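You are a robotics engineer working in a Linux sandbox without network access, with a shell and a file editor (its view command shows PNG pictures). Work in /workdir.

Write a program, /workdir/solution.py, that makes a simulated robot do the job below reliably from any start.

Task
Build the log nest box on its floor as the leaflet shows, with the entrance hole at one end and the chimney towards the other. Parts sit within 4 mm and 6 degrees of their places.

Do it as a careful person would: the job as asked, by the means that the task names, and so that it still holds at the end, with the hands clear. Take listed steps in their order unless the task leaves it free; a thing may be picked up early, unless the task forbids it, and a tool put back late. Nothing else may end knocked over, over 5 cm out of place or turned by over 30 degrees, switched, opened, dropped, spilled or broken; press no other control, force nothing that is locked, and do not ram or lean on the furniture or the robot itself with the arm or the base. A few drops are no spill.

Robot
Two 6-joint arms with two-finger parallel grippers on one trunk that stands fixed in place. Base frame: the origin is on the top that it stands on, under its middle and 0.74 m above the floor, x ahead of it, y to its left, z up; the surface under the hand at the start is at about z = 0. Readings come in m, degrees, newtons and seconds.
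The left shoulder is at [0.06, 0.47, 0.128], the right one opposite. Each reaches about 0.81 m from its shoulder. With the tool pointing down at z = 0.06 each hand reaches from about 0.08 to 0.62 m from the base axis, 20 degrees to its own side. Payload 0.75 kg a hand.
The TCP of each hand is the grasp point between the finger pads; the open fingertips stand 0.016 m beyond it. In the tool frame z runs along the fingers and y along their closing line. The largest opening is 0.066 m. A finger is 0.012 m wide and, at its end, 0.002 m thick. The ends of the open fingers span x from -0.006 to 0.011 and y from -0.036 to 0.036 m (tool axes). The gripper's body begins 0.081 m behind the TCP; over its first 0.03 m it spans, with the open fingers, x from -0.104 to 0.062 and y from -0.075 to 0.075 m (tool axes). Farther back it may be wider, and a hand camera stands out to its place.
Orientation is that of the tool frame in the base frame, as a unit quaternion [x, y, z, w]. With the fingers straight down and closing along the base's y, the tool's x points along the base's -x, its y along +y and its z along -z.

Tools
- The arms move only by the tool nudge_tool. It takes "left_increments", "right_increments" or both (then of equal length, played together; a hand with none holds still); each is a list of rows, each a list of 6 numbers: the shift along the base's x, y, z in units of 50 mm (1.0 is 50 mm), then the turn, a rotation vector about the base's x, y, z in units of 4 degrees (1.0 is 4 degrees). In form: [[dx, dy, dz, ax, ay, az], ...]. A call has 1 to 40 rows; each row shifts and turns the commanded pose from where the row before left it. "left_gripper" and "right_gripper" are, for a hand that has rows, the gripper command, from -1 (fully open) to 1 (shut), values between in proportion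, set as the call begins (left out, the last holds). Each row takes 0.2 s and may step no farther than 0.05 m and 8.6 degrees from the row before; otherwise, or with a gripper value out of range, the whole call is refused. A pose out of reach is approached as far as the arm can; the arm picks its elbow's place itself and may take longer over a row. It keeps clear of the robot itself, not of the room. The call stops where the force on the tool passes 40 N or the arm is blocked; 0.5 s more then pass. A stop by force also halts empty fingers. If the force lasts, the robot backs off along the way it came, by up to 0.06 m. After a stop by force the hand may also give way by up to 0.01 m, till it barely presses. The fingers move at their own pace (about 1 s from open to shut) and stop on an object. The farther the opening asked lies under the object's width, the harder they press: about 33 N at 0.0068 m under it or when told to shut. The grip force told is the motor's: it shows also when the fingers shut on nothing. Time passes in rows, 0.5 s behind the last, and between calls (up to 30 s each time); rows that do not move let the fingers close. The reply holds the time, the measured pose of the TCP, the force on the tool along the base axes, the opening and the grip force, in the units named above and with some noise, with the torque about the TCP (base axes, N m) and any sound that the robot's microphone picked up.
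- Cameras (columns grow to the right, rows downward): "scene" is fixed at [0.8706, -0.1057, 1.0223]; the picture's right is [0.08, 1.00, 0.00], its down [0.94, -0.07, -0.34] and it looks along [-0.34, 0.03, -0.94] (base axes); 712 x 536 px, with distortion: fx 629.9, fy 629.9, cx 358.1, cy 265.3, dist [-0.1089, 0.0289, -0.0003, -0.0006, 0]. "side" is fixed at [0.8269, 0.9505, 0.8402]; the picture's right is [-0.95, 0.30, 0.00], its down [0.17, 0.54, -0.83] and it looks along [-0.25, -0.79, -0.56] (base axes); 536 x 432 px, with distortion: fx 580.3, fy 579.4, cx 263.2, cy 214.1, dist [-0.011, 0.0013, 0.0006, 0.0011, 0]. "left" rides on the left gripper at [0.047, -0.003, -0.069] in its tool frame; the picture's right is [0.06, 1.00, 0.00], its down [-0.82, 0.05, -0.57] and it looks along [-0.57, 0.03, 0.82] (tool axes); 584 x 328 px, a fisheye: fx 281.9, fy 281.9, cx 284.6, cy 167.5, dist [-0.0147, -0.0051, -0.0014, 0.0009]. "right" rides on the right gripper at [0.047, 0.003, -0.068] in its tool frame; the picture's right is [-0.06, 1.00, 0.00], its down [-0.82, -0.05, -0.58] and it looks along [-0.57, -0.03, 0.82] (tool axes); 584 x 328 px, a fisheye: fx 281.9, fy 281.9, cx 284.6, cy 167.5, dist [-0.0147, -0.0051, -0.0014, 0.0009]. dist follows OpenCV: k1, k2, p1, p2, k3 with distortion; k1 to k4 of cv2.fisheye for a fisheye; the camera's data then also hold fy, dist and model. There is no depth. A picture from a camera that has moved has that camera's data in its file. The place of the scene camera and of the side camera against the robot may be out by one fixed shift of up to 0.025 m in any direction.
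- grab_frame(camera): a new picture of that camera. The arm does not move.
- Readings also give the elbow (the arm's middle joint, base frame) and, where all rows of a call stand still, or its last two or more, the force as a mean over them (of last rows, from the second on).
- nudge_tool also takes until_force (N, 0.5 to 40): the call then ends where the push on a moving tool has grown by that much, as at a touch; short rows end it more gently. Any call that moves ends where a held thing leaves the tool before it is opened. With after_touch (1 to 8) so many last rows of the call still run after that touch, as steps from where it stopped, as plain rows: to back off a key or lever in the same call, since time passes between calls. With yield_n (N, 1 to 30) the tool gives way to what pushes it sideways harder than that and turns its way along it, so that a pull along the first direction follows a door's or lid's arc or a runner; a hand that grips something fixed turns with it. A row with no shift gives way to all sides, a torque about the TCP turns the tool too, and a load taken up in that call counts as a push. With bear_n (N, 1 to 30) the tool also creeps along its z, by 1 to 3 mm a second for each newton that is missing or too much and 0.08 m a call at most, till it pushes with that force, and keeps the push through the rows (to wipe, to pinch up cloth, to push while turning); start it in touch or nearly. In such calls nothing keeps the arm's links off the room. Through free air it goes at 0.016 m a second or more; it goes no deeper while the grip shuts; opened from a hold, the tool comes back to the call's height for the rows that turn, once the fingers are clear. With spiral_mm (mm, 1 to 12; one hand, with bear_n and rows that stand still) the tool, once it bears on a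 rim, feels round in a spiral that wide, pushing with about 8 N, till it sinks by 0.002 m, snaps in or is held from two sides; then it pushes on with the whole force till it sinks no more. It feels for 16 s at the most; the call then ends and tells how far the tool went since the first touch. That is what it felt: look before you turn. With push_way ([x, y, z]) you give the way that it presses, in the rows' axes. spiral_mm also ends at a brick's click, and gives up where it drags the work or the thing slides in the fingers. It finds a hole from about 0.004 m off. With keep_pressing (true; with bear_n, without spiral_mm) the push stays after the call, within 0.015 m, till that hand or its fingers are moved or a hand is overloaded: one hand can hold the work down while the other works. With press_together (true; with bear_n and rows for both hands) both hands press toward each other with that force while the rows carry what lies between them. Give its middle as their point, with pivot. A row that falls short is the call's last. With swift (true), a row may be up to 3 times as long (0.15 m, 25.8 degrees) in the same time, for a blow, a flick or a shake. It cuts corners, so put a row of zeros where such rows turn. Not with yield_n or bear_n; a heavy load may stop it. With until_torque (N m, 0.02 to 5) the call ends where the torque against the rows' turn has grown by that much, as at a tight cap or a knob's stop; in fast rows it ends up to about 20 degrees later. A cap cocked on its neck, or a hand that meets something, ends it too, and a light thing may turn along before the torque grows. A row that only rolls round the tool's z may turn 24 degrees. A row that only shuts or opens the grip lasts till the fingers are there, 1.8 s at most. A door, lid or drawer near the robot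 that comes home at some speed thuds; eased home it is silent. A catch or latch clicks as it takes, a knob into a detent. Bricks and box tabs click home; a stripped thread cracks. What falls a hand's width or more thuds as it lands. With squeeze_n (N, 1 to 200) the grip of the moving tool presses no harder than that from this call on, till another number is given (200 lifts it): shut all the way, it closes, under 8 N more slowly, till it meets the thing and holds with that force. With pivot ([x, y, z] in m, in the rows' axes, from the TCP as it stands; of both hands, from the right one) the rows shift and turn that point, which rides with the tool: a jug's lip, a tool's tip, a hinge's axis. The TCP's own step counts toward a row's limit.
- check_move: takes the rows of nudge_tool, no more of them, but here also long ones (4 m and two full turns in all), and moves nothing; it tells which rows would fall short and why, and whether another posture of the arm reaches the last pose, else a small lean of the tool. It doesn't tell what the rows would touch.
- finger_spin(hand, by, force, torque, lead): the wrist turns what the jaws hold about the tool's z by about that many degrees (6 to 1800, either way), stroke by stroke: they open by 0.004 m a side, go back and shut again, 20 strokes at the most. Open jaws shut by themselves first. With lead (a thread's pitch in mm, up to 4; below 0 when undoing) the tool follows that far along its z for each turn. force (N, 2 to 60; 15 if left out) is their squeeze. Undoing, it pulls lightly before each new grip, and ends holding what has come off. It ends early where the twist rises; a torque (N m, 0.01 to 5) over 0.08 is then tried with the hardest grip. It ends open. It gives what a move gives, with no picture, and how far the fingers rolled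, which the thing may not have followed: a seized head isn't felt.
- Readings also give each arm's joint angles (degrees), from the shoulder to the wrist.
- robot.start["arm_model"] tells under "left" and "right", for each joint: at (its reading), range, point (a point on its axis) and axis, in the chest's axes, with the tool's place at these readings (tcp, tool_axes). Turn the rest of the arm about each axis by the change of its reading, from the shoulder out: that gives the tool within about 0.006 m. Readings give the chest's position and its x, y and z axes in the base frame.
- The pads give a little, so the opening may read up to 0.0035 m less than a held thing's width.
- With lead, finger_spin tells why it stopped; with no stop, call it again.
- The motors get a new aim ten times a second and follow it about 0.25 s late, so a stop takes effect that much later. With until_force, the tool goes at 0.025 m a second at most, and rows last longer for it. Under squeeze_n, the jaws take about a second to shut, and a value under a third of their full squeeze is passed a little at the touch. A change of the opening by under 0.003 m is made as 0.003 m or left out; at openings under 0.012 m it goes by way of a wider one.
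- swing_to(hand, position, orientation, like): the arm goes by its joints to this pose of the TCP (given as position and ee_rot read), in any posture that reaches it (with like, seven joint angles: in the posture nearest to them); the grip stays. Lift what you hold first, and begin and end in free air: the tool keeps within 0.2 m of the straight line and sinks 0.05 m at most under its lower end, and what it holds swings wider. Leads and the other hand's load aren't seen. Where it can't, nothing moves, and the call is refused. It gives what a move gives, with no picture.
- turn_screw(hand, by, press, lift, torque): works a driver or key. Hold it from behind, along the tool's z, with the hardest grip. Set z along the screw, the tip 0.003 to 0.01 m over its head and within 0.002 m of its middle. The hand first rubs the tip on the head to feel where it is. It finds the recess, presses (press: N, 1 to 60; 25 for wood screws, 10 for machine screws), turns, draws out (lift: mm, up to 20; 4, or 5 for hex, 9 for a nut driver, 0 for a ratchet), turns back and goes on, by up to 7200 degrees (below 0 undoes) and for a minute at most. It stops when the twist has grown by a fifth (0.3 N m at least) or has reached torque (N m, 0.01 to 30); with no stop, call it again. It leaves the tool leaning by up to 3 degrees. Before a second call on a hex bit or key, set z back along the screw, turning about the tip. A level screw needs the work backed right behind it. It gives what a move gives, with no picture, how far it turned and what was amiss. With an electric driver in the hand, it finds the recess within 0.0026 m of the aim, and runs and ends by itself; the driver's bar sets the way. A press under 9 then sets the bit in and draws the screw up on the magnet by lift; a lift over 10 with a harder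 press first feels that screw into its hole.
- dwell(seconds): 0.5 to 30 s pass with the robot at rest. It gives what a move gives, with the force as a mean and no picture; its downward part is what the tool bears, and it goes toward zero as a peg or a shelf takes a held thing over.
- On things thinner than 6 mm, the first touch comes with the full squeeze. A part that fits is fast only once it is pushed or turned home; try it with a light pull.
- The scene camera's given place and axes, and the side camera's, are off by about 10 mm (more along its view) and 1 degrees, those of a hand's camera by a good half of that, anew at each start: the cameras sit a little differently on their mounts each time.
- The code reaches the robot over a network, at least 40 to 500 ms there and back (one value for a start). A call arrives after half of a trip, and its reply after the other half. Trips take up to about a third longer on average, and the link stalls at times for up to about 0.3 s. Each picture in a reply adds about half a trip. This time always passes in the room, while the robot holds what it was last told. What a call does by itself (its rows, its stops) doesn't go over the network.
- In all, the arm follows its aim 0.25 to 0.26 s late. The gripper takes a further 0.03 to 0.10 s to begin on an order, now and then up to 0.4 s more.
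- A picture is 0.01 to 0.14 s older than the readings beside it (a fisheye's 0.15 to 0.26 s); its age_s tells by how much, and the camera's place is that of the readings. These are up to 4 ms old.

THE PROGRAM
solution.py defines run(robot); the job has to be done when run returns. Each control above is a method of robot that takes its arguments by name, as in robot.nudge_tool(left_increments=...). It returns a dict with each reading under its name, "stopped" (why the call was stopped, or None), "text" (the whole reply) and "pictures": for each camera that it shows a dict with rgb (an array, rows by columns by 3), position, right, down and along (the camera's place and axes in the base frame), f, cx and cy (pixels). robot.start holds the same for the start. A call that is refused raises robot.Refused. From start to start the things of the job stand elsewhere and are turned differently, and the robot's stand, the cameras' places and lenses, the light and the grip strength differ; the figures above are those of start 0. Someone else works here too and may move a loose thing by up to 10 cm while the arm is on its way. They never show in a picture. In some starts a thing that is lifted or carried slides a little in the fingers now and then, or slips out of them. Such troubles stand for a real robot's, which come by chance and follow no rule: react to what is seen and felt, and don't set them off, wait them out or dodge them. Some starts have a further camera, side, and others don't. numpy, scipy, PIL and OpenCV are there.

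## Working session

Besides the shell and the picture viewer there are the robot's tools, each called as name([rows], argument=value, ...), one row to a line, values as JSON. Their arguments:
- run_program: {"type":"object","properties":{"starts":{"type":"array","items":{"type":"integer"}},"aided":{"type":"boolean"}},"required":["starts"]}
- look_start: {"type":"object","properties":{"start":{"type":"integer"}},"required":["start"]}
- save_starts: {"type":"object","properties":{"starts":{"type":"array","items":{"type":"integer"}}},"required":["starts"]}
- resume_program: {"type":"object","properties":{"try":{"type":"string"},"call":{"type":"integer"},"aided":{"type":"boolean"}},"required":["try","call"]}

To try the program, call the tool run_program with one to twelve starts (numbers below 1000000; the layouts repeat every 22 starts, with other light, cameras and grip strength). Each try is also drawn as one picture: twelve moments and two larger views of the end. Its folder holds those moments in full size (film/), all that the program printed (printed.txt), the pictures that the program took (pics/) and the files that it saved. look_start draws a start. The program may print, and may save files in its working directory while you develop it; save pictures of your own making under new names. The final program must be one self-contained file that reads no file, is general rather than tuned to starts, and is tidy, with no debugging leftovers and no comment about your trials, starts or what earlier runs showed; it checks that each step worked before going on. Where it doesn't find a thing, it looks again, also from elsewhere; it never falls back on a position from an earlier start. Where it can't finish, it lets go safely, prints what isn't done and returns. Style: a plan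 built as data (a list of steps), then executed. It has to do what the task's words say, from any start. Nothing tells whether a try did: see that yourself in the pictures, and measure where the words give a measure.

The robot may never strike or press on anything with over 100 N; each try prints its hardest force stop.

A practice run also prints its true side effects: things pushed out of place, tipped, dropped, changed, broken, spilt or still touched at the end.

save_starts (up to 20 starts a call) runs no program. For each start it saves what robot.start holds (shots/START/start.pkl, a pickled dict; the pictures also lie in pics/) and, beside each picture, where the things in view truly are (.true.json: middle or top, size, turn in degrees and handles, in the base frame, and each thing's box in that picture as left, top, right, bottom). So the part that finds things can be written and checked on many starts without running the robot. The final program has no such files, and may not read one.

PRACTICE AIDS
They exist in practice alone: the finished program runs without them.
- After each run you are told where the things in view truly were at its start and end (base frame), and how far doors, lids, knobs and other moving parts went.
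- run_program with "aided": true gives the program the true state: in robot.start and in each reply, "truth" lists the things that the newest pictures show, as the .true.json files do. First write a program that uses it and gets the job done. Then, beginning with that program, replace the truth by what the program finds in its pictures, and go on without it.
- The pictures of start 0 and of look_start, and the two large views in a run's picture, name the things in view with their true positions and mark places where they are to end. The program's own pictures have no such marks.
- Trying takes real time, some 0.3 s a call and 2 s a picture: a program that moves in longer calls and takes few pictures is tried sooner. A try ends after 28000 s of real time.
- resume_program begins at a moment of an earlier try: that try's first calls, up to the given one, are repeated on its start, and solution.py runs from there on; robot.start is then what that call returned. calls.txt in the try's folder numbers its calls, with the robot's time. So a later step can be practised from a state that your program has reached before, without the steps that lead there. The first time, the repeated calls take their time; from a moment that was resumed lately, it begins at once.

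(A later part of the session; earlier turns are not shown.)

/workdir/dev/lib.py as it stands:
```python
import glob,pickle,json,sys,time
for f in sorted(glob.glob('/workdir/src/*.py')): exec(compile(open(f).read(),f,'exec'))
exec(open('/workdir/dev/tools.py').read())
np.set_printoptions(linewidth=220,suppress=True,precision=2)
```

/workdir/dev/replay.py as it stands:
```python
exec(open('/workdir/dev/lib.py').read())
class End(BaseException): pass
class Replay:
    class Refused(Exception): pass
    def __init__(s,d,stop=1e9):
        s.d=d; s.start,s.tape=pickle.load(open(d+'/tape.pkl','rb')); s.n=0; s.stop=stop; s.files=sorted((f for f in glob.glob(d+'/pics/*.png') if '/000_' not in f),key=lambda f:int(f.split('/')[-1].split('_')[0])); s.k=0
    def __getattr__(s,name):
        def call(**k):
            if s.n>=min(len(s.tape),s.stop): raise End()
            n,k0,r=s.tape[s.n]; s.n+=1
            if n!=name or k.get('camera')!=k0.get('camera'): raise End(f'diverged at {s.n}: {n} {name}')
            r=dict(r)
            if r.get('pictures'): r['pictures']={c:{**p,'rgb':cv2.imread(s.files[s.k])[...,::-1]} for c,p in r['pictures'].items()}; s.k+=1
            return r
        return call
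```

```bash
cd /workdir && cat src/g_routes.py
```

```text
# ---------------------------------------------------------------- choosing grasps and routes

@dataclass(eq=False)
class Grasp:
    """The tool's pose in the frame of the thing that it holds, before and after the pads have squared that thing."""
    T: np.ndarray
    squared: np.ndarray
    thickness: float
    cost: float


LENS = np.array([(47, 0, -69)]) * MM
LEANS, CROSSES, SIDES = range(-60, 61, 10), (0, -12, 12, -24, 24), (turn("x", 90), turn("x", -90))


def grasps(kind, spots, thickness, crosses=(0,), leans=LEANS, frames=(UPRIGHT,)):
    """Grasps at these spots (mm along, mm up) that lean along the thing or across it, and leave the camera its view."""
    made = []
    for frame, (along, up), about, lean, cross in itertools.product(frames, spots, (0, 180), leans, crosses):
        spot = frame @ shift(along * MM, 0, up * MM) @ turn("z", about)
        T, squared = (spot @ turn("x", tilt) @ turn("y", 180 - lean) @ pose(-PINCH) for tilt in (cross, 0))
        sight = SHAPES[kind].clearance(apply(squared, LENS), 35 * MM) / MM
        if sight > 18:
            made.append(Grasp(T, squared if cross else T, thickness * MM, (along / 30) ** 2 + abs(cross) / 6 + (35 - sight) / 10))
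    return made


def bar_grasps(kind, alongs, up, thickness):
    return (grasps(kind, [(along, up) for along in alongs], thickness, CROSSES)
            + grasps(kind, [(along, 0) for along in alongs], thickness, frames=SIDES))


def gable_grasps(kind):
    """By its faces, or between its foot and its slot if it lies flat."""
    return (grasps(kind, [(0, 53), (-24, 50), (24, 50), (-46, 34), (46, 34)], 22, CROSSES)
            + grasps(kind, [(0, 8.5)], 59.5, leans=(-10, 0, 10), frames=[shift(z=29.8 * MM) @ side for side in SIDES]))


GRASPS = {
    "log": bar_grasps("log", (0, -16, 16, -32, 32), 0, 22),
    "plain gable": gable_grasps("plain gable"),
    "entrance gable": gable_grasps("entrance gable"),
    "ridge pole": bar_grasps("ridge pole", (0, -12, 12, -24, 24, -36, 36), 2.5, 16),
    "roof": grasps("roof", [(along, 82) for along in (0, -12, 12, -24, 24)], 28),
    "chimney": grasps("chimney", [(0, 0)], 25.5, leans=range(-180, 180, 10), frames=(UPRIGHT, turn("z", 90))),
}
APPROACH = 0, 15 * MM, 40 * MM


def sideways(T):
    """Whether the fingers close along the z of the frame in which the tool has this pose."""
    return abs(T[2, 1]) > 0.6


def wrist_of(T):
    return apply(T, np.array([0, 0, -0.1]))


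def cheapest(options, surcharge, most=7.0, patience=150):
    """The least costly of (cost, choice) pairs, once a surcharge that is slow to work out is added."""
    best = None
    for cost, choice in sorted(options, key=lambda option: option[0])[:patience]:
        if cost >= most:
            break
        total = cost + surcharge(choice)
        if total < most:
            most, best = total, choice
    return best


class Router:
    """Works out, for one thing and the places where it may go, how the hands can get it there."""

    def __init__(self, bench, thing, places=(), without=None):
        self.bench, self.thing, self.places = bench, thing, places
        self.around = bench.lying(thing, without)
        self.grasps = GRASPS[thing.kind]
        self.known = {}

    @staticmethod
    def strain(arm, at, T, most_tilt=66):
        """The cost of the arm's posture when it holds the thing at that pose."""
        tool = at @ T
        tilt = np.arccos(np.clip(-tool[2, 2], -1, 1)) / DEG
        if tilt > most_tilt or sideways(tool) and most_tilt < 90:
            return np.inf
        return arm.strain(arm.joints_for(tool)) + 0.5 * (tilt / 55) ** 2

    def squeeze(self, arm, at, T, opening):
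        """The surcharge for how tightly the arm passes other things on its way down to the thing at that pose."""
        key = arm, at.tobytes(), T.tobytes(), opening
            things, board = self.around + [Thing(self.thing.kind, at)], self.bench.the("board")
            q, room = arm.joints_for(at @ T), 1.0
            for height in APPROACH:
                body = arm.body(arm.raised(q, height), opening)
                room = min(room, clearance(body[:2], [other for other in self.around if other is not board], 8 * MM) / (7 * MM),
                           clearance(body[2:], things + [TABLE], 16 * MM) / (15 * MM))
                if room < 0.22:
                    break
            self.known[key] = np.inf if room < 0.22 else (1 / room - 1) ** 2 + (1 - room)

    def opening(self, arm, grasp):
        """The surcharge for taking the thing as it lies, and how wide to open for that."""
        options = [(min(grasp.thickness + spare * MM, FULL_WIDTH), cost) for spare, cost in ((24, 0), (17, 0.2), (11, 0.7))]
        return min((cost + self.squeeze(arm, self.thing.T, grasp.T, opening), opening) for opening, cost in options)

    def reach(self, arm, T):
        return min(self.strain(arm, place, T) for place in self.places)

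    def ends(self, arm, T, thickness):
        """The surcharge for setting the thing in its place with that grasp, and the place."""
        options = [(self.strain(arm, place, T), place) for place in self.places]
        options = [(cost + self.squeeze(arm, place, T, thickness + 10 * MM), place) for cost, place in options if cost < np.inf]
        return min(options, key=lambda option: option[0], default=(np.inf, None))

    def takes(self):
        """The arms and grasps that reach the thing as it lies, with their costs."""
        if "takes" not in self.known:
            options = [(grasp.cost + self.strain(arm, self.thing.T, grasp.T), (arm, grasp)) for arm in self.bench.arms for grasp in self.grasps]
            self.known["takes"] = [option for option in options if option[0] < np.inf]
        return self.known["takes"]

    def receivers(self, arm, at_worst=np.inf):
        """The grasps from above, with the cost of reaching the place with them."""
        if (arm, at_worst) not in self.known:
            options = [(grasp.cost + min(at_worst, self.reach(arm, grasp.T)), grasp)
                       for grasp in self.grasps if grasp.T is grasp.squared and not sideways(grasp.T)]
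            self.known[arm, at_worst] = [option for option in options if option[0] < np.inf]
        return self.known[arm, at_worst]

    def place_is_open(self):
        options = [(cost, (arm, grasp)) for arm in self.bench.arms for cost, grasp in self.receivers(arm)]
        return cheapest(options, lambda choice: self.ends(choice[0], choice[1].T, choice[1].thickness)[0], 10) is not None

    def direct(self):
        """An arm and a grasp that serve both to take the thing and to set it in its place."""
        def surcharge(choice):
            arm, grasp = choice
            cost = self.opening(arm, grasp)[0]
            return cost if cost == np.inf else cost + self.ends(arm, grasp.squared, grasp.thickness)[0] - self.reach(arm, grasp.squared)

        return cheapest([(cost + self.reach(arm, grasp.squared), (arm, grasp)) for cost, (arm, grasp) in self.takes()], surcharge, 6.5)

    def apart(self, T, thickness, grasp):
        """The surcharge for how near two hands come that hold the thing at once."""
        key = T.tobytes(), grasp
            gone = T @ shift(z=-30 * MM) if sideways(T) else shift(z=30 * MM) @ T
            room = min(clearance(gripper(giving, min(thickness + 20 * MM, FULL_WIDTH)), gripper(taking, grasp.thickness + 24 * MM), 25 * MM)
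                       for giving, taking in ((T, grasp.T), (T, shift(z=30 * MM) @ grasp.T), (gone, grasp.T)))
            self.known[key] = np.inf if room < 7 * MM else 0.6 * (25 * MM / room - 1) ** 2

    def taker(self, giver, T, thickness, most):
        """The cost and the grasp with which the other arm can take the thing over, to set it in its place or just upright."""
        arm, at_worst = self.bench.other(giver), 3 if sideways(T) else np.inf

        def surcharge(grasp):
            cost = self.apart(T, thickness, grasp)
            if cost == np.inf:
                return cost
            return cost + min(at_worst, self.ends(arm, grasp.T, grasp.thickness)[0]) - min(at_worst, self.reach(arm, grasp.T))

        facing = {grasp: cost for cost, grasp in self.receivers(arm, at_worst) if np.linalg.norm(wrist_of(grasp.T) - wrist_of(T)) > 0.11}
        grasp = cheapest(zip(facing.values(), facing), surcharge, most, 40)
        return (np.inf, None) if grasp is None else (facing[grasp] + surcharge(grasp), grasp)

    def relay(self):
        """An arm and a grasp with which to take the thing so that the other arm can take it over."""
        def surcharge(choice):
            arm, grasp = choice
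            cost = self.opening(arm, grasp)[0]
            return cost if cost == np.inf else cost + self.taker(arm, grasp.squared, grasp.thickness, 7)[0]

        options = [(cost, (arm, grasp)) for cost, (arm, grasp) in self.takes()
                   if sideways(grasp.T) or abs(wrist_of(grasp.T)[0]) > 55 * MM and self.receivers(self.bench.other(arm))]
        return cheapest(options, surcharge, 12, 40)

    def any_grasp(self):
        return cheapest(self.takes(), lambda choice: self.opening(*choice)[0], 12, 400)

    def meeting(self, giver, grasp):
        """Where in the air the giver should hold the thing for the other arm."""
        taker, held = self.bench.other(giver), inverse(giver.grip)
        between = shift(*-(apply(held, PINCH) + apply(grasp.T, PINCH)) / 2)
        options = []
        for x, y, z, yaw in itertools.product((0.33, 0.37, 0.41, 0.45), (-0.06, 0, 0.06), (0.2, 0.25, 0.29, 0.33), range(0, 360, 15)):
            at = shift(x, y, z) @ turn("z", yaw) @ between
            cost = self.strain(giver, at, held, 110)
            options.append((cost + self.strain(taker, at, grasp.T) if cost < np.inf else cost, at))

        def surcharge(at):
            giving, taking = giver.body(giver.joints_for(at @ held)), taker.body(taker.joints_for(at @ grasp.T))
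            room = min(clearance(giving + taking + [Thing(self.thing.kind, at)], self.around, 50 * MM),
                       clearance(giving[3:], taking, 50 * MM), clearance(giving, taking[3:], 50 * MM))
            return np.inf if room < 24 * MM else 2 * (1 - room / (50 * MM))

        return cheapest(options, surcharge, 10)

    def spot(self, arm, away_from=None):
        """A free spot on or beside the board where the arm can put the thing down, well within reach and with room all round."""
        board, held = self.bench.the("board"), inverse(arm.grip)
        rest = levelled(turn("z", -heading(self.thing.T)) @ pose(rotation=self.thing.T[:3, :3]))
        others = [other for other in self.around if other is not board]
        options = []
        for x, y, yaw in itertools.product(np.linspace(-0.14, 0.14, 8), np.linspace(-0.56, 0.56, 33), range(0, 360, 30)):
            thing = Thing(self.thing.kind, board.T @ shift(x, y) @ turn("z", yaw) @ rest)
            reach = np.linalg.norm(thing.T[:3, 3] - arm.shoulder)
            if reach < 0.65 and lay(thing, board) and apply(thing.T, thing.shape.corners)[:, 0].max() < board.T[0, 3] + 0.17:
                near = 0 if away_from is None else 40 * max(0, 0.2 - np.linalg.norm(thing.middle - away_from))
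                options.append((self.strain(arm, thing.T, held) + 8 * abs(reach - 0.45) + near + (abs(y) > board.shape.high[1]), thing))

        def surcharge(thing):
            room = clearance([thing], others, 60 * MM)
            return np.inf if room < 10 * MM else 5 * (1 - room / (60 * MM)) + self.squeeze(arm, thing.T, held, arm.thickness + 10 * MM)

        thing = cheapest(options, surcharge, 16, len(options))
        return thing and thing.T
```

```bash
cd /workdir && cat src/h_job.py; cat dev/debug.py; cat dev/mk.sh
```

```text
# ---------------------------------------------------------------- the plan, as the leaflet shows it

@dataclass(eq=False)
class Step:
    """One part, its pose on the floor (x along the sills, towards the chimney) and the stage that it rests on."""
    stage: int
    kind: str
    place: np.ndarray
    on: int


SILL, COURSE, WALL = 18 * MM, 12 * MM, 56 * MM
EAVES = SILL + 6 * COURSE
ACROSS = turn("z", 90)

FOUNDATION = Step(1, "floor", np.eye(4), 0)
PLAN = [Step(1 + course, "log", shift(z=SILL + course * COURSE) @ turn("z", 90 * (course % 2)) @ shift(y=side * WALL), course)
        for course in range(1, 7) for side in (1, -1)] + [
    Step(8, "entrance gable", shift(-WALL, 0, EAVES) @ ACROSS, 7),
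    Step(8, "plain gable", shift(WALL, 0, EAVES) @ ACROSS, 7),
    Step(9, "ridge pole", shift(z=EAVES + 67.5 * MM), 8),
    Step(10, "roof", shift(z=EAVES + 16 * MM), 8),
    Step(11, "chimney", shift(40.2 * MM, 0, EAVES + 127.6 * MM), 10),
]

# The turns that leave a part looking the same, where it meets the parts below, and how high it waits before it goes down.
HALF_TURNS = [np.eye(4), turn("z", 180)]
TWINS = {"roof": [np.eye(4)], "chimney": [turn("z", 90 * k) @ turn("x", flip) for k in range(4) for flip in (0, 180)]}
JOINTS = np.array([(-WALL, 0, 0), (WALL, 0, 0)])
HOVER = {"log": 13 * MM, "plain gable": 14 * MM, "entrance gable": 14 * MM, "ridge pole": 22 * MM, "roof": 22 * MM, "chimney": 24 * MM}

TAKING = np.repeat([1.0 * MM, 1.2 * DEG], 3)
SEATING = np.array([0.5 * MM, 0.5 * MM, 0.5 * MM, 1.0 * DEG, 1.0 * DEG, 0.4 * DEG])
MOST_SETBACKS = 12


def twins(kind, T):
    return [T @ twin for twin in TWINS.get(kind, HALF_TURNS)]


def nearest_twin(thing, T):
    """Of the poses in which a thing looks the same as it does now, the one nearest to T."""
    return min(twins(thing.kind, thing.T), key=lambda twin: distance(twin, T)[1])


def misfit(thing, seat):
    """How far a part is off its seat at its joints: sideways, and upwards."""
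    joints = JOINTS * (0.2 if thing.kind == "chimney" else 1)
    off = apply(nearest_twin(thing, seat), joints) - apply(seat, joints)
    return np.abs(off[:, :2] @ seat[:2, :2]).max(), off[:, 2].max()


def squared(grip, grasp):
    """A thing's pose in the tool's frame once the pads have turned it parallel to themselves and centred it."""
    spot, normal = apply(grip @ grasp.squared, PINCH), (grip @ grasp.squared)[:3, 1]
    turned = moved(pose(spot), [0, 0, 0, *np.cross(normal, (0, 1, 0))]) @ pose(-spot) @ grip
    return shift(y=-spot[1]) @ turned


# ---------------------------------------------------------------- carrying it out

class Builder:
    def __init__(self, robot):
        self.bench = Bench(robot)
        self.done = {}

    def prepare(self):
        """Finds everything, tells the gables and the roof's ends apart, and settles which way round the box is built."""
        bench = self.bench
        bench.survey()
        floor = bench.the("floor")
        gables = [thing for thing in bench.things if thing.kind == "plain gable"]
        max(gables, key=lambda gable: bench.shows(bench.album, gable, WHITE, kind="entrance gable")).kind = "entrance gable"
        bench.turn_roof(bench.album)
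        shoulder = bench.nearest_first(bench.the("chimney").middle)[0].shoulder
        floor.T = max(twins("floor", floor.T), key=lambda T: T[:3, 0] @ (shoulder - floor.middle))
        bench.built.append(floor)
        self.done[FOUNDATION] = floor

    def seat(self, step):
        """Where the part belongs on the parts below it as they truly lie, drawn a little towards its place on the floor."""
        floor = self.bench.the("floor")
        joints = []
        for joint in apply(step.place, JOINTS):
            below = min((old for old in self.done if old.stage == step.on), key=lambda old: np.linalg.norm(old.place[:3, 3] - joint))
            actual = apply(nearest_twin(self.done[below], floor.T @ below.place) @ inverse(below.place), joint)
            joints.append(actual + np.clip(apply(floor.T, joint) - actual, -0.4 * MM, 0.4 * MM))
        T = floor.T @ step.place
        return moved(pose(np.mean(joints, axis=0), T[:3, :3]), [0, 0, 0, *np.cross(T[:3, 0], unit(joints[1] - joints[0]))])

    def places(self, step):
        return twins(step.kind, self.seat(step))

    def sits(self, step, thing):
        across, up = misfit(thing, self.seat(step))
        return across < 3 * MM and up < 2.5 * MM

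    # -- handling one part

    def watch(self, arm, q, subjects):
        """Sends the other hand to where its camera best shows how the load of the arm in that posture meets the subjects."""
        bench, watcher = self.bench, self.bench.other(arm)
        load = Thing(arm.load.kind, arm.tool(q) @ arm.grip)
        things = bench.lying() + [load]
        working = [part for height in (0, 70 * MM) for part in arm.body(arm.raised(q, height))] + [load]
        view = copy.copy(bench.album[-1])
        view.riding, view.screens = gripper(inverse(watcher.mount), FULL_WIDTH)[:2], arm.body(q)
        prior = np.linalg.inv(spread(3, 2))

        def blur(posture):
            if clearance(watcher.body(posture, FULL_WIDTH), working, 50 * MM) < 49 * MM:
                return np.inf
            view.T = watcher.tool(posture) @ watcher.mount
            line = view.outline(things, 8, subjects + [load])
            J = np.hstack([line.pull, np.cross(line.point - load.T[:3, 3], line.pull)])
            own = line.owner == len(things) - 1
            doubt = sum(np.linalg.inv(J[part].T @ J[part] + prior) for part in (own, ~own))
            return np.sqrt(np.diag(doubt) @ SEATING ** -2) + 0.1 * watcher.strain(posture)

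        options = list(bench.viewpoints(watcher, load.middle, (0.17, 0.23, 0.3, 0.38), (15, 30, 45), 30 * MM))
        best = min(options, key=blur, default=None)
        if best is None or blur(best) == np.inf:
            bench.park(watcher)
            return []
        if blur(watcher.q) > 1.15 * blur(best):
            if bench.apart(watcher, best) < 35 * MM:
                bench.travel(arm, arm.raised(q, 60 * MM))
            bench.travel(watcher, best, FULL_WIDTH)
        return [watcher]

    def take(self, arm, thing, grasp, opening):
        """Grips a thing, be it lying or held by the other hand."""
        bench, giver = self.bench, self.bench.holder(thing)
        eyes = [arm] + [giver] * bool(giver)
        bench.travel(arm, arm.raised(arm.joints_for(thing.T @ grasp.T), 55 * MM), opening)
        if abs(arm.width - opening) > 4 * MM:
            arm.set_opening(opening)
        start = thing.T
        for _ in range(5):
            poor = bench.look(*eyes)[thing].poor
            if poor and thing.T is start and thing in bench.loose():
                bench.lose(thing)
            if poor or distance(thing.T, start)[0] > 15 * MM:
                raise Trouble(f"the {thing.kind} is not where it was")
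            T = thing.T @ grasp.T
            if not giver and Router(bench, thing).squeeze(arm, thing.T, grasp.T, opening) == np.inf:
                raise Trouble(f"the way to the {thing.kind} is no longer free")
            if arm.poise(T, apply(T, PINCH), TAKING, 26 * MM) < 5 * MM:
                break
        for _ in range(2):
            if abs(arm.tool()[2, 3] - T[2, 3]) > 1.5 * MM:
                arm.descend(T, apply(T, PINCH), TAKING, 0.3)
        if arm.tool()[2, 3] - T[2, 3] > 4 * MM:
            raise Trouble(f"the fingers met something on their way to the {thing.kind}")
        arm.set_opening(0)
        if not -5 * MM < arm.width - grasp.thickness < 7 * MM:
            arm.set_opening(opening)
            raise Trouble(f"the fingers missed the {thing.kind}")
        if giver:
            giver.set_opening(min(giver.thickness + 20 * MM, FULL_WIDTH))
            giver.load = None
        arm.load, arm.grip, arm.thickness = thing, inverse(arm.tool()) @ thing.T, grasp.thickness
        if arm.width < grasp.thickness:
            arm.grip = squared(arm.grip, grasp)
        if thing in bench.built:
            bench.built.remove(thing)
        if giver:
            giver.move(giver.withdrawn(55 * MM), pace=0.5)
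            bench.park(giver, False)
        else:
            arm.move(arm.raised(arm.q, 50 * MM), pace=0.5)
        self.check_load(arm)

    def check_load(self, arm, *watchers):
        if arm.has_lost_load() or self.bench.look(arm, *watchers)[arm.load].poor:
            raise Trouble(f"the {arm.load.kind} is no longer held as it was")

    def let_go(self, arm):
        """Opens the hand and lifts it clear."""
        arm.set_opening(min(arm.thickness + 10 * MM, FULL_WIDTH))
        arm.load.doubt = JUST_LET_GO
        arm.load = None
        arm.move(arm.withdrawn(55 * MM), pace=0.5)

    def lower(self, arm, T):
        """Lowers the load by the shoulder until it bears lightly at that pose."""
        arm.descend(shift(z=-1.5 * MM) @ T @ inverse(arm.grip), T[:3, 3], SEATING, 0.15)

    def set_in(self, arm, step, place):
        """Sets the arm's load in its seat, and lets go once it is seen to be down."""
        bench, thing = self.bench, arm.load
        hover = HOVER[thing.kind]
        q = arm.joints_for(place @ inverse(arm.grip))
        watchers = self.watch(arm, arm.raised(q, hover), [part for old, part in self.done.items() if old.stage >= step.on - 1])
        bench.travel(arm, arm.raised(q, hover + 25 * MM), make_room=not watchers)
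        for _ in range(6):
            for _ in range(5):
                self.check_load(arm, *watchers)
                place = min(self.places(step), key=lambda T: distance(T, thing.T)[1])
                if arm.poise(place @ inverse(arm.grip), place[:3, 3], SEATING, hover) < 3 * MM:
                    break
            self.lower(arm, place)
            self.check_load(arm, *watchers)
            if misfit(thing, self.seat(step))[1] < 3.5 * MM:
                bench.built.append(thing)
                self.let_go(arm)
                bench.look(arm, *watchers)
                return
            arm.move(arm.raised(arm.q, hover), pace=0.3)
        raise Trouble(f"the {thing.kind} does not go down into its place")

    def put_down(self, arm, away_from=None):
        """Lays the arm's load on a free spot of the board."""
        bench = self.bench
        at = Router(bench, arm.load).spot(arm, away_from)
        if at is None:
            raise Trouble(f"there is no room to put the {arm.load.kind} down")
        bench.travel(arm, arm.raised(arm.joints_for(at @ inverse(arm.grip)), 35 * MM))
        bench.look(arm)
        arm.poise(at @ inverse(arm.grip), at[:3, 3], TAKING, 12 * MM)
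        self.lower(arm, at)
        self.let_go(arm)
        bench.look(arm)

    def pick(self, router, choice):
        self.take(choice[0], router.thing, choice[1], router.opening(*choice)[1])
        return choice[0]

    def clear_away(self, thing):
        router = Router(self.bench, thing)
        choice = router.any_grasp()
        if choice is None:
            raise Trouble(f"the {thing.kind} is in the way and cannot be taken")
        origin = thing.middle
        self.put_down(self.pick(router, choice), origin)

    # -- one step of the plan

    def fetch(self, step, parts):
        """Takes up one of the parts, or else clears away a thing that hinders. Tells which arm holds the part."""
        bench, places = self.bench, self.places(step)
        routers = [Router(bench, thing, places) for thing in parts]
        if routers[0].place_is_open():
            for routes in (Router.direct, Router.relay), (Router.any_grasp,):
                for router, route in itertools.product(routers, routes):
                    choice = route(router)
                    if choice:
                        return self.pick(router, choice)
        for thing in parts:
            near = sorted(bench.loose(), key=lambda other: min(clearance([other], [Thing(thing.kind, T)], 0.2) for T in (thing.T, places[0])))
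            for other in near[:6]:
                router = Router(bench, thing, places, other)
                if other is not thing and router.place_is_open() and router.any_grasp() and Router(bench, other).any_grasp():
                    return self.clear_away(other)
        raise Trouble(f"no {step.kind} can be brought to its place")

    def deliver(self, step, arm):
        """Gets a held part into its seat: at once, by way of the other hand, or else puts it down to take it anew."""
        bench = self.bench
        for _ in range(3):
            router, taker = Router(bench, arm.load, self.places(step)), bench.other(arm)
            cost, place = router.ends(arm, inverse(arm.grip), arm.thickness)
            grasp = None if cost < 6 else router.taker(arm, inverse(arm.grip), arm.thickness, min(cost, 12))[1]
            at = grasp and router.meeting(arm, grasp)
            if at is None:
                break
            bench.travel(arm, arm.joints_for(at @ inverse(arm.grip)))
            self.check_load(arm)
            self.take(taker, arm.load, grasp, grasp.thickness + 24 * MM)
            arm = taker
        if cost < 12:
            self.set_in(arm, step, place)
        else:
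            self.put_down(arm)

    def carry_out(self, step):
        """Makes one move towards the step. Parts nearest to the box go first, while its walls are low."""
        bench = self.bench
        arm = next((arm for arm in bench.arms if arm.load), None)
        strays = sorted((thing for thing in bench.built if thing not in self.done.values()), key=lambda thing: -thing.T[2, 3])
        if arm and (strays or arm.load.kind != step.kind):
            return self.put_down(arm)
        if len(strays) > 1 or strays and strays[0].kind != step.kind:
            return self.clear_away(strays[0])
        if not arm:
            parts = strays or [thing for thing in bench.loose() if thing.kind == step.kind]
            if not parts:
                return bench.hunt(step.kind)
            arm = self.fetch(step, sorted(parts, key=lambda thing: np.linalg.norm(thing.middle - bench.the("floor").middle)))
        if arm:
            thing = arm.load
            self.deliver(step, arm)
            if thing in bench.built and self.sits(step, thing):
                self.done[step] = thing

    # -- the whole job

    def review(self):
        """Looks over the bench, and strikes off each step whose part has left its seat, with all that rests on it."""
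        self.bench.glance()
        self.bench.inspect()
        for step in PLAN:
            if step in self.done and not self.sits(step, self.done[step]):
                self.done = {old: thing for old, thing in self.done.items() if old is not step and old.on < step.stage}
        return [step for step in PLAN if step not in self.done]

    def recover(self):
        """After a mishap: notes what was dropped, and gets the hands clear of the work."""
        bench = self.bench
        for arm in sorted(bench.arms, key=lambda arm: arm.load is not None):
            if arm.has_lost_load():
                bench.lose(arm.load)
                arm.load = None
            if not arm.load and arm.width < 10 * MM:
                arm.set_opening(25 * MM)
            if bench.room(arm, arm.q) < 20 * MM:
                arm.move(arm.raised(arm.q, 50 * MM) if arm.load else arm.withdrawn(55 * MM), pace=0.4)
        for arm in bench.arms:
            if not arm.load:
                bench.park(arm, False)

    def build(self):
        """Works through the plan until it is done or one step has failed too often. Tells which steps are left."""
        tries, troubled = collections.Counter(), False
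        left = list(PLAN)
        while left and tries[left[0]] < MOST_SETBACKS:
            try:
                if troubled:
                    self.recover()
                troubled = False
                left = self.review()
                if left:
                    tries[left[0]] += 1
                    self.carry_out(left[0])
            except Trouble as trouble:
                print(f"Stage {left[0].stage}: {trouble}.")
                tries[left[0]] += troubled
                troubled = True
        return left


def run(robot):
    builder = Builder(robot)
    builder.prepare()
    left = builder.build()
    for arm in builder.bench.arms:
        builder.bench.park(arm)
    print("left", len(left))


# ================================================================ development only
import pickle, time, traceback, os
np.set_printoptions(linewidth=220, suppress=True, precision=1)
TRUTH = {}
class Spy:
    def __init__(s, robot):
        s.robot, s.start, s.Refused, s.n, s.tape, s.t = robot, robot.start, robot.Refused, 0, [], 0
        s.truth = robot.start.get('truth')
    def __getattr__(s, name):
        def call(**k):
            r = getattr(s.robot, name)(**k); s.n += 1; s.t = r.get('time', s.t)
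            if r.get('truth'): s.truth = r['truth']
            q = {a: b for a, b in r.items() if a != 'text'}
            if q.get('pictures'): q['pictures'] = {c: {**p, 'rgb': None} for c, p in q['pictures'].items()}
            s.tape.append((name, k, q))
            if r.get('stopped'): log('STOPPED', r['stopped'], r['text'][:300])
            return r
        return call
SPY = None
def log(*a):
    with open('log.txt', 'a') as f: print('[%d %.0fs]' % (SPY.n, SPY.t), *a, file=f)
_adjust = Bench.adjust
def adjust(self, views):
    pred = {a: v.T for a, v in views.items()}; grips = {a: a.grip for a in views if a.load}; old = {t: t.T for t in self.things}
    t = time.process_time(); sup = _adjust(self, views)
    s = ''
    for a, v in views.items():
        s += ' %s %d/%d d%s' % (a.side[0], sup[v].found, sup[v].expected, six(gap(v.T @ inverse(a.mount), pred[a] @ inverse(a.mount))))
        if a in grips: s += ' load %d/%d g%s' % (sup[a.load].found, sup[a.load].expected, six(gap(a.grip, grips[a])))
    for th in self.things:
        if sup[th].poor: s += ' POOR %s %d/%d w%.2f' % (th.kind, sup[th].found, sup[th].expected, sup[th].weakest)
        elif not self.holder(th) and distance(th.T, old[th])[0] > .003: s += ' MOVED %s %s' % (th.kind, six(gap(th.T, old[th])))
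    log('look', s, '%.1fs' % (time.process_time() - t))
    os.makedirs('ov', exist_ok=True); k = len(os.listdir('ov'))
    cv2.imwrite('ov/%04d_%02d.jpg' % (SPY.n, k % 100), np.hstack([overlay(v, self.things, 1.)[::-1, ::-1] for v in views.values()]))
    return sup
Bench.adjust = adjust
_move = Arm.move
def move(self, *goals, **k):
    q0 = self.q; _move(self, *goals, **k)
    log('  move', self.side[0], len(goals), np.array2string((goals[-1] - q0) / DEG, precision=1), 'err', np.array2string((self.q - goals[-1]) / DEG, precision=2))
Arm.move = move
def traced(cls, name):
    f = getattr(cls, name, None)
    if f is None: return
    def g(self, *a, **k):
        log('>', name, *[getattr(x, 'side', None) or getattr(x, 'kind', None) or (x if isinstance(x, str) else '') for x in a]); return f(self, *a, **k)
    setattr(cls, name, g)
for n in 'lose calibrate park peer hunt follow_box'.split(): traced(Bench, n)
_glance = Bench.glance
def glance(self, camera='scene'):
    old = {t: t.T for t in self.things}; _glance(self, camera)
    log('glance', camera, *['%s %s %s' % ('NEW' if t not in old else 'RELOCATED', t.kind, t.T[:3, 3] * 1e3) for t in self.things if t not in old or t.T is not old[t]], *['MISSING %s' % k for k in self.missing if self.missing[k]])
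Bench.glance = glance
def report(bench, only=None):
    if not SPY.truth: return
    tr = truth_things(SPY.truth); f = bench.the('floor'); tf = [t for t in tr if t.kind == 'floor']
    if not tf: return
    F = min((tf[0].T, tf[0].T @ turn('z', 180)), key=lambda T: distance(T, f.T)[1])
    for t in tr:
        c = [x for x in bench.things if x.kind[-3:] == t.kind[-3:]]
        if not c: continue
        rel = inverse(F) @ t.T
        if np.abs(rel[:2, 3]).max() > .075: continue
        x = min(c, key=lambda x: np.linalg.norm((inverse(f.T) @ x.T - rel)[:3, 3])); e = inverse(f.T) @ x.T
        if only in (None, x): log('   truth', t.kind, rel[:3, 3] * 1e3, t.raw['tilt'], 'est err', six(min((gap(e @ turn('z', a), rel) for a in (0, 180)), key=lambda g: abs(g[5]))))
for n in 'take set_in put_down let_go watch clear_away recover'.split(): traced(Builder, n)
_misfit = misfit
def misfit(thing, seat):
    m = _misfit(thing, seat)
    if thing not in BUILDER.done.values() or m[0] > .002 or m[1] > .002: log('misfit', thing.kind, np.array(m) * 1e3)
    return m
_init = Builder.__init__
def init(self, robot):
    global BUILDER
    BUILDER = self; _init(self, robot)
Builder.__init__ = init
_open = Arm.set_opening
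def set_opening(self, opening, **k):
    _open(self, opening, **k); log('  opening', self.side[0], '%.1f -> %.1f' % (opening * 1e3, self.width * 1e3))
Arm.set_opening = set_opening
_lower = Builder.lower
def lower(self, arm, T):
    offs = lambda: np.array2string(((apply(arm.load.T, JOINTS) - apply(T, JOINTS)) @ T[:3, :3] * 1e3).ravel(), precision=1)
    a = offs(); _lower(self, arm, T); log('LOWER', arm.load.kind, a, '->', offs())
Builder.lower = lower
_carry = Builder.carry_out
def carry_out(self, step):
    log('=== STEP', step.stage, step.kind, step.place[:3, 3] * 1e3); t = time.process_time()
    try: _carry(self, step)
    except Trouble as e: log('TROUBLE', e); raise
    log('=== END', step in self.done, 'cpu %.0f' % (time.process_time() - t))
    if SPY.truth and step in self.done:
        SPY.grab_frame(camera='scene'); report(self.bench, self.done[step])
    pickle.dump((SPY.start, SPY.tape), open('tape.pkl', 'wb'))
Builder.carry_out = carry_out
_run = run
def run(robot):
    global SPY
    SPY = Spy(robot)
    try: _run(SPY); SPY.grab_frame(camera='scene'); report(BUILDER.bench)
    except Exception: print(traceback.format_exc()[-900:]); log(traceback.format_exc())
    pickle.dump((robot.start, SPY.tape), open('tape.pkl', 'wb'))
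#!/bin/bash
# mk.sh [final | extra.py]
cd /workdir
if [ "$1" = final ]; then cat src/*.py > solution.py; else cat src/*.py > solution.py; echo >> solution.py; cat dev/tools.py $1 dev/debug.py >> solution.py; fi
python3 -m py_compile solution.py && wc -l solution.py
```

```bash
cd /workdir && cat dev/ov.py dev/snap.py dev/tools.py dev/w3.py && grep -n "STEP 10" runs/012_start0/log.txt | head; awk 'NR>=1' runs/012_start0/log.txt | sed -n '/STEP 10/,$p' | grep -v "  move" | cut -c1-260 | head -90
```

```text
import sys,glob,cv2,numpy as np
d=sys.argv[1]; ims=[]; z=[a for a in sys.argv[2:] if a.startswith('z')]
for n in [a for a in sys.argv[2:] if not a.startswith('z')]:
    f=sorted(glob.glob(f'{d}/ov/{int(n):04d}_*'))[-1]; im=cv2.imread(f)
    for k in range(0,im.shape[1],584):
        t=im[:,k:k+584].copy()
        if z: t=cv2.resize(t,None,fx=1.5,fy=1.5,interpolation=cv2.INTER_CUBIC)
        cv2.putText(t,n,(5,20),0,.7,(0,255,255),2); ims.append(t)
nc=2 if z else 3
while len(ims)%nc: ims.append(ims[0]*0)
cv2.imwrite('v/a.png',np.vstack([np.hstack(ims[i:i+nc]) for i in range(0,len(ims),nc)]))
# replay a run and dump the state before/after each look: snap.py RUNDIR
exec(open('/workdir/dev/replay.py').read())
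d=sys.argv[1]; r=Replay(d); out=[]
_adjust=Bench.adjust
def adjust(self,views):
    pre=[(t.kind,t.T,t.doubt,t in self.built,getattr(self.holder(t),'side',None)) for t in self.things]
    arms={a.side:dict(q=a.q,error=a.error.copy(),doubt=a.doubt.copy(),mount=a.mount,grip=a.grip,width=a.width,T=v.T,cd=a.camera_doubt(),screens=v.screens,riding=v.riding,balance=self.balance[a.side]) for a,v in views.items()}
    sup=_adjust(self,views)
    tr=[]
    for k in range(len(views)): tr+=r.tape[r.n-1-k][2].get('truth') or []
    for k,(a,v) in enumerate(views.items()):
        arms[a.side].update(post=v.T,file=r.files[r.k-len(views)+k],pic={x:y for x,y in r.tape[r.n-len(views)+k][2]['pictures'].get(a.side,{}).items()})
        arms[a.side]['screens']=[(t.kind,t.T) for t in v.screens]; arms[a.side]['riding']=[(t.kind,t.T) for t in v.riding]
    out.append(dict(n=r.n,pre=pre,post=[t.T for t in self.things],arms=arms,truth=tr))
    return sup
Bench.adjust=adjust
_carry=Builder.carry_out
def carry(self,step):
    _carry(self,step)
    if step in self.done and r.start.get('truth'): r.grab_frame(camera='scene')
Builder.carry_out=carry
try: run(r)
except End as e: print('end',e)
print(d,r.n,len(r.tape),len(out)); pickle.dump(out,open(d+'/snap.pkl','wb'))
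KIND={'nest box floor':'floor','notched log':'log'}
def truth_things(lst):
    out=[]
    for t in lst:
        k=KIND.get(t['name'],t['name'])
        if k not in SHAPES: continue
        T=pose(t['centre'])@turn('z',t['yaw']+(90 if k in('floor','ridge pole') else 0))
        if k=='floor': T=T@shift(z=-.015)
        if 'gable' in k: T[2,3]=t['foot_top_z'][0]
        out.append(Thing(k,T)); out[-1].raw=t
    return out
def overlay(view,things,scale=1.5,reach=2,gamma=.7,blind=None):
    im=(255*np.clip(view.image[...,::-1]/255,0,1)**gamma).astype(np.uint8); im=cv2.resize(im,None,fx=scale,fy=scale,interpolation=cv2.INTER_CUBIC)
    if things:
        L=view.outline(things,3,None,*([blind] if blind else [])); o,t=view.measure(L,reach)
        for p,a,b in zip(L.pixel,o,t): cv2.circle(im,tuple(np.round(((p+.5)*scale-.5)*16).astype(int)),10,(0,255,0) if b>0 and abs(a)<1.2 else (255,255,0) if b>0 else (255,0,255),-1,cv2.LINE_AA,4)
    return im
def tile(ims,nc,path='/workdir/v/a.png'):
    h=max(i.shape[0] for i in ims); w=max(i.shape[1] for i in ims); ims=[np.pad(i,((0,h-i.shape[0]),(0,w-i.shape[1]),(0,0))) for i in ims]
    while len(ims)%nc: ims.append(ims[0]*0)
    cv2.imwrite(path,np.vstack([np.hstack(ims[i:i+nc]) for i in range(0,len(ims),nc)]))
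def six(g): return g*([1e3]*3+[1/DEG]*3)
exec(open('/workdir/dev/lib.py').read())
for s in pickle.load(open(sys.argv[1]+'/snap.pkl','rb')):
    if s['n']<int(sys.argv[2]): continue
    k=[p[0] for p in s['pre']]; F=s['post'][k.index('floor')]; o=''
    for st in PLAN[-5:]:
        i=k.index(st.kind); rel=inverse(F)@s['post'][i]; g=six(min((gap(t,st.place) for t in twins(st.kind,rel)),key=lambda g:np.abs(g[3:]).sum()))
        if abs(g[:2]).max()<20: o+=' %s%s %s'%(st.kind[:2],'*' if s['pre'][i][4] else '',np.array2string(g if st.stage>9 else g[:2],precision=1))
    print(s['n'],''.join(a[0] for a in s['arms']),o)
682:[596 1020s] === STEP 10 roof [  0.   0. 106.]
714:[626 1082s] === STEP 10 roof [  0.   0. 106.]
744:[650 1128s] === STEP 10 roof [  0.   0. 106.]
[596 1020s] === STEP 10 roof [  0.   0. 106.]
[596 1020s] > take left roof  
[599 1037s] look  l 436/454 d[ 0.3 -1.1  1.5 -0.1 -0.1 -0.2] 0.3s
[602 1040s] look  l 416/457 d[ 0.1  0.1 -0.3  0.1  0.1 -0. ] 0.2s
[604 1044s]   opening l 0.0 -> 27.6
[606 1046s] look  l 352/375 d[ 0.1 -0.  -0.2  0.1 -0.  -0. ] load 241/243 g[-0.1 -0.4  0.3  0.9  0.2 -0.4] 0.3s
[606 1046s] > set_in left roof 
[606 1046s] > watch left  
[611 1063s] look  l 351/358 d[-1.7 -1.9 -0.6  0.2 -0.3 -0. ] load 347/383 g[-0.   0.  -0.1 -0.1 -0.   0. ] r 272/387 d[ 0.6  0.6  0.  -0.2 -0.   0.5] MOVED leaflet [-0.1  3.3  0.  -0.  -0.  -0.4] 1.0s
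[614 1066s] look  l 357/362 d[ 0.  -1.1  0.3  0.  -0.1  0.1] load 361/388 g[-0.   0.  -0.1  0.  -0.  -0. ] r 247/371 d[-0.   0.8 -0.2 -0.1  0.   0.1] 1.1s
[618 1070s] look  l 357/362 d[-0.1 -0.2  0.   0.  -0.  -0. ] load 363/393 g[-0. -0.  0. -0.  0.  0.] r 258/379 d[-0.   0.2  0.1 -0.  -0.   0. ] 1.9s
[619 1076s] LOWER roof [ 1.3 -0.3 24.8  1.3  0.  23.3] -> [-0.4  1.6  2.8 -0.4  1.2  1.3]
[621 1076s] look  l 365/370 d[ 0.1 -0.2  0.4 -0.  -0.1  0. ] load 364/393 g[-0.2  0.  -0.2 -0.  -0.2 -0. ] r 229/345 d[-0.1  0.2 -0.2 -0.   0.  -0. ] 2.0s
[621 1076s] misfit roof [1.3 3. ]
[621 1076s] > let_go left
[622 1080s]   opening l 38.0 -> 38.4
[625 1082s] look  l 332/344 d[-0.1 -0.3 -0.2  0.  -0.   0. ] r 234/334 d[ 0.   0.2  0.  -0.   0.   0. ] 1.9s
[625 1082s] misfit roof [4.2 0.6]
[625 1082s] === END False cpu 14
[626 1082s] glance scene
[626 1082s] === STEP 10 roof [  0.   0. 106.]
[626 1082s] > take right roof  
[626 1082s] > park left 
[629 1100s] look  r 275/280 d[-0.5 -1.4  0.6 -0.  -0.2 -0.1] 0.3s
[631 1102s] look  r 360/365 d[ 0.  -0.1 -0.1 -0.  -0.  -0. ] 0.3s
[633 1106s]   opening r 0.0 -> 27.6
[635 1108s] look  r 373/387 d[ 0.1 -0.1 -0.1 -0.  -0.  -0. ] load 287/300 g[-1.3  0.5 -0.3 -0.5 -0.3 -0.5] 0.3s
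[635 1108s] > set_in right roof 
[635 1108s] > watch right  
[639 1115s] look  r 378/394 d[-1.3  1.2 -1.  -0.  -0.3 -0. ] load 419/487 g[ 0.3 -0.  -0.1  0.   0.1  0. ] l 327/459 d[ 0.9 -0.8  1.1  0.3 -0.2  0.1] 0.8s
[642 1118s] look  r 382/400 d[-0.8  1.8  0.4 -0.2  0.  -0. ] load 437/487 g[ 0.1  0.  -0.  -0.   0.1  0. ] l 321/436 d[ 0.7 -1.4 -0.   0.2  0.1 -0.1] 1.4s
[643 1122s] LOWER roof [ 1.9 -0.8 20.9  1.8 -1.2 17.8] -> [ 0.1 -2.2  1.6  0.1 -2.   0.1]
[645 1122s] look  r 377/388 d[-0.3  0.5  0.2 -0.  -0.  -0. ] load 432/471 g[ 0.6  0.4 -0.2 -0.2  0.5  0.3] l 241/367 d[ 0.3 -0.3 -0.1  0.   0.  -0.1] POOR log 4/15 w0.35 1.6s
[645 1122s] misfit roof [2.5 0.7]
[645 1122s] > let_go right
[646 1126s]   opening r 38.0 -> 38.4
[649 1128s] look  r 306/319 d[ 0.   0.6 -0.6 -0.   0.  -0. ] l 254/386 d[ 0.  -0.3  0.1 -0.  -0.  -0.1] POOR log 4/15 w0.42 1.4s
[649 1128s] misfit roof [3.3 0.4]
[649 1128s] === END False cpu 9
[650 1128s] glance scene
[650 1128s] === STEP 10 roof [  0.   0. 106.]
[650 1128s] > take right roof  
[652 1132s] look  r 294/309 d[-0.   0.1  0.1 -0.   0.   0. ] 0.3s
[654 1135s] look  r 351/362 d[-0.1 -0.1  0.1 -0.   0.  -0. ] 0.4s
[656 1139s]   opening r 0.0 -> 27.6
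[658 1141s] look  r 369/383 d[-0.1 -0.2 -0.6 -0.2  0.1 -0. ] load 288/299 g[-1.3 -0.  -0.  -0.1 -0.2 -0.2] 0.3s
[658 1141s] > set_in right roof 
[658 1141s] > watch right  
[661 1143s] look  r 376/393 d[ 0.4 -1.5 -0.2  0.1 -0.1  0.1] load 418/465 g[ 0. -0.  0.  0.  0. -0.] l 348/438 d[-0.1  0.5  0.3  0.  -0.   0. ] 0.8s
[664 1146s] look  r 389/398 d[-0.8  0.9  0.5 -0.  -0.1 -0.1] load 447/490 g[ 0.1  0.  -0.  -0.   0.   0. ] l 327/443 d[ 0.4 -0.4 -0.   0.1  0.1  0. ] 0.8s
[665 1150s] LOWER roof [ 1.   0.9 21.4  1.   0.2 18.8] -> [-0.5 -0.3  1.8 -0.5 -0.4  1. ]
[667 1150s] look  r 378/388 d[-0.3  0.7  0.3 -0.  -0.  -0. ] load 431/468 g[ 0.1  0.  -0.  -0.   0.   0. ] l 271/391 d[ 0.2 -0.4 -0.1  0.   0.  -0. ] 1.6s
[667 1150s] misfit roof [1.2 1.5]
[667 1150s] > let_go right
[668 1154s]   opening r 38.0 -> 38.4
[671 1156s] look  r 291/303 d[-0.2  1.  -0.  -0.  -0.1 -0. ] l 268/393 d[ 0.1 -0.4 -0.2  0.   0.  -0. ] MOVED roof [-1.   2.4  1.5  0.   0.1  0.4] POOR log 2/16 w0.33 1.5s
[671 1156s] misfit roof [2.9 0.2]
[671 1156s] === END True cpu 8
[673 1156s] glance scene
[673 1156s] misfit roof [2.9 0.2]
[673 1156s] === STEP 11 chimney [ 40.2   0.  217.6]
[673 1156s] > take left chimney  
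[675 1166s] look  l 189/222 d[ 1.4 -1.1  1.9 -0.3  0.1  0.6] 0.3s
[677 1168s] look  l 238/283 d[-0.6 -0.4 -0.9 -0.1  0.1 -0.1] 0.3s
[679 1172s]   opening l 0.0 -> 24.8
[681 1174s] look  l 178/244 d[-0.  -0.5  0.2 -0.1 -0.   0. ] load 81/101 g[-1.7 -0.3  1.6 -0.4  0.4 -0.3] 0.3s
[681 1174s] > set_in left chimney 
[681 1174s] > watch left  
[685 1186s] look  l 265/298 d[-1.5  1.1  0.4 -0.1  0.2  0.3] load 105/116 g[ 0.3  0.4 -0.8 -0.2  0.6  0. ] r 259/321 d[ 0.9 -0.2  0.8  0.2  0.5  0.4] MOVED roof [ 0.7 -4.8  0.4  0.   0.3 -0.3] MOVED leaflet [ 0.9  2.9  0.  -0.  -0.  -1.3] 0.6s
[688 1188s] look  l 253/299 d[-0.6  0.3 -0.3  0.2 -0.1 -0. ] load 87/120 g[-0.   0.1  0.1 -0.2 -0.   0.2] r 256/316 d[ 0.3 -0.3  0.1  0.1  0.1  0.1] 0.6s
[689 1192s] LOWER chimney [ 3.5  3.9 24.9  3.5  3.9 21.8] -> [-0.4 -1.   0.1 -0.4 -1.4  0.3]
[691 1192s] look  l 253/277 d[-0.7  0.   0.   0.1 -0.1 -0.1] load 97/105 g[ 0.9 -0.3 -0.4  0.4 -0.7  0. ] r 228/284 d[ 0.4 -0.1 -0.2  0.1  0.1  0.1] 0.7s
[691 1192s] misfit chimney [0.7 0. ]
[691 1192s] > let_go left
[692 1194s]   opening l 35.5 -> 35.9
[695 1196s] look  l 201/241 d[ 0.6 -0.5 -0.6 -0.   0.2  0.2] r 255/301 d[-0.2  0.2  0.3  0.  -0.  -0. ] 0.6s
[695 1196s] misfit chimney [0.8 0.2]
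[695 1196s] === END True cpu 7
[697 1196s] glance scene
[697 1196s] misfit roof [2.1 1.1]
[697 1196s] > park left
[698 1204s] > park right
[700 1208s]    truth floor [0. 0. 0.] 0 est err [0. 0. 0. 0. 0. 0.]
[700 1208s]    truth log [-1. 56. 42.] 0 est err [ 1.   1.2 -1.1 -0.1 -0.2 -0.2]
[700 1208s]    truth log [-1. 56. 66.] 0 est err [ 1.  -0.5 -0.5 -0.9 -0.1 -0.2]
[700 1208s]    truth log [ -1. -56.  66.] 0 est err [ 0.4 -0.6 -0.9  0.4 -0.2 -0.5]
[700 1208s]    truth log [-58.   0.  78.] 0 est err [ 1.6 -0.4 -0.7  0.   0.2 -0.3]
[700 1208s]    truth log [54.  1. 78.] 0 est err [ 1.2 -1.9 -1.   0.2  0.2 -0.5]
[700 1208s]    truth log [-2. 57. 89.] 0 est err [ 0.5 -0.3 -0.4 -0.5  0.1 -0.1]
[700 1208s]    truth log [-57.   0.  54.] 0 est err [ 1.1  0.8 -1.6  0.2 -0.2 -0.6]
```

```bash
cd /workdir && python3 dev/ov.py runs/012_start0 625 649 685 z && echo ok
```

```text
ok
```

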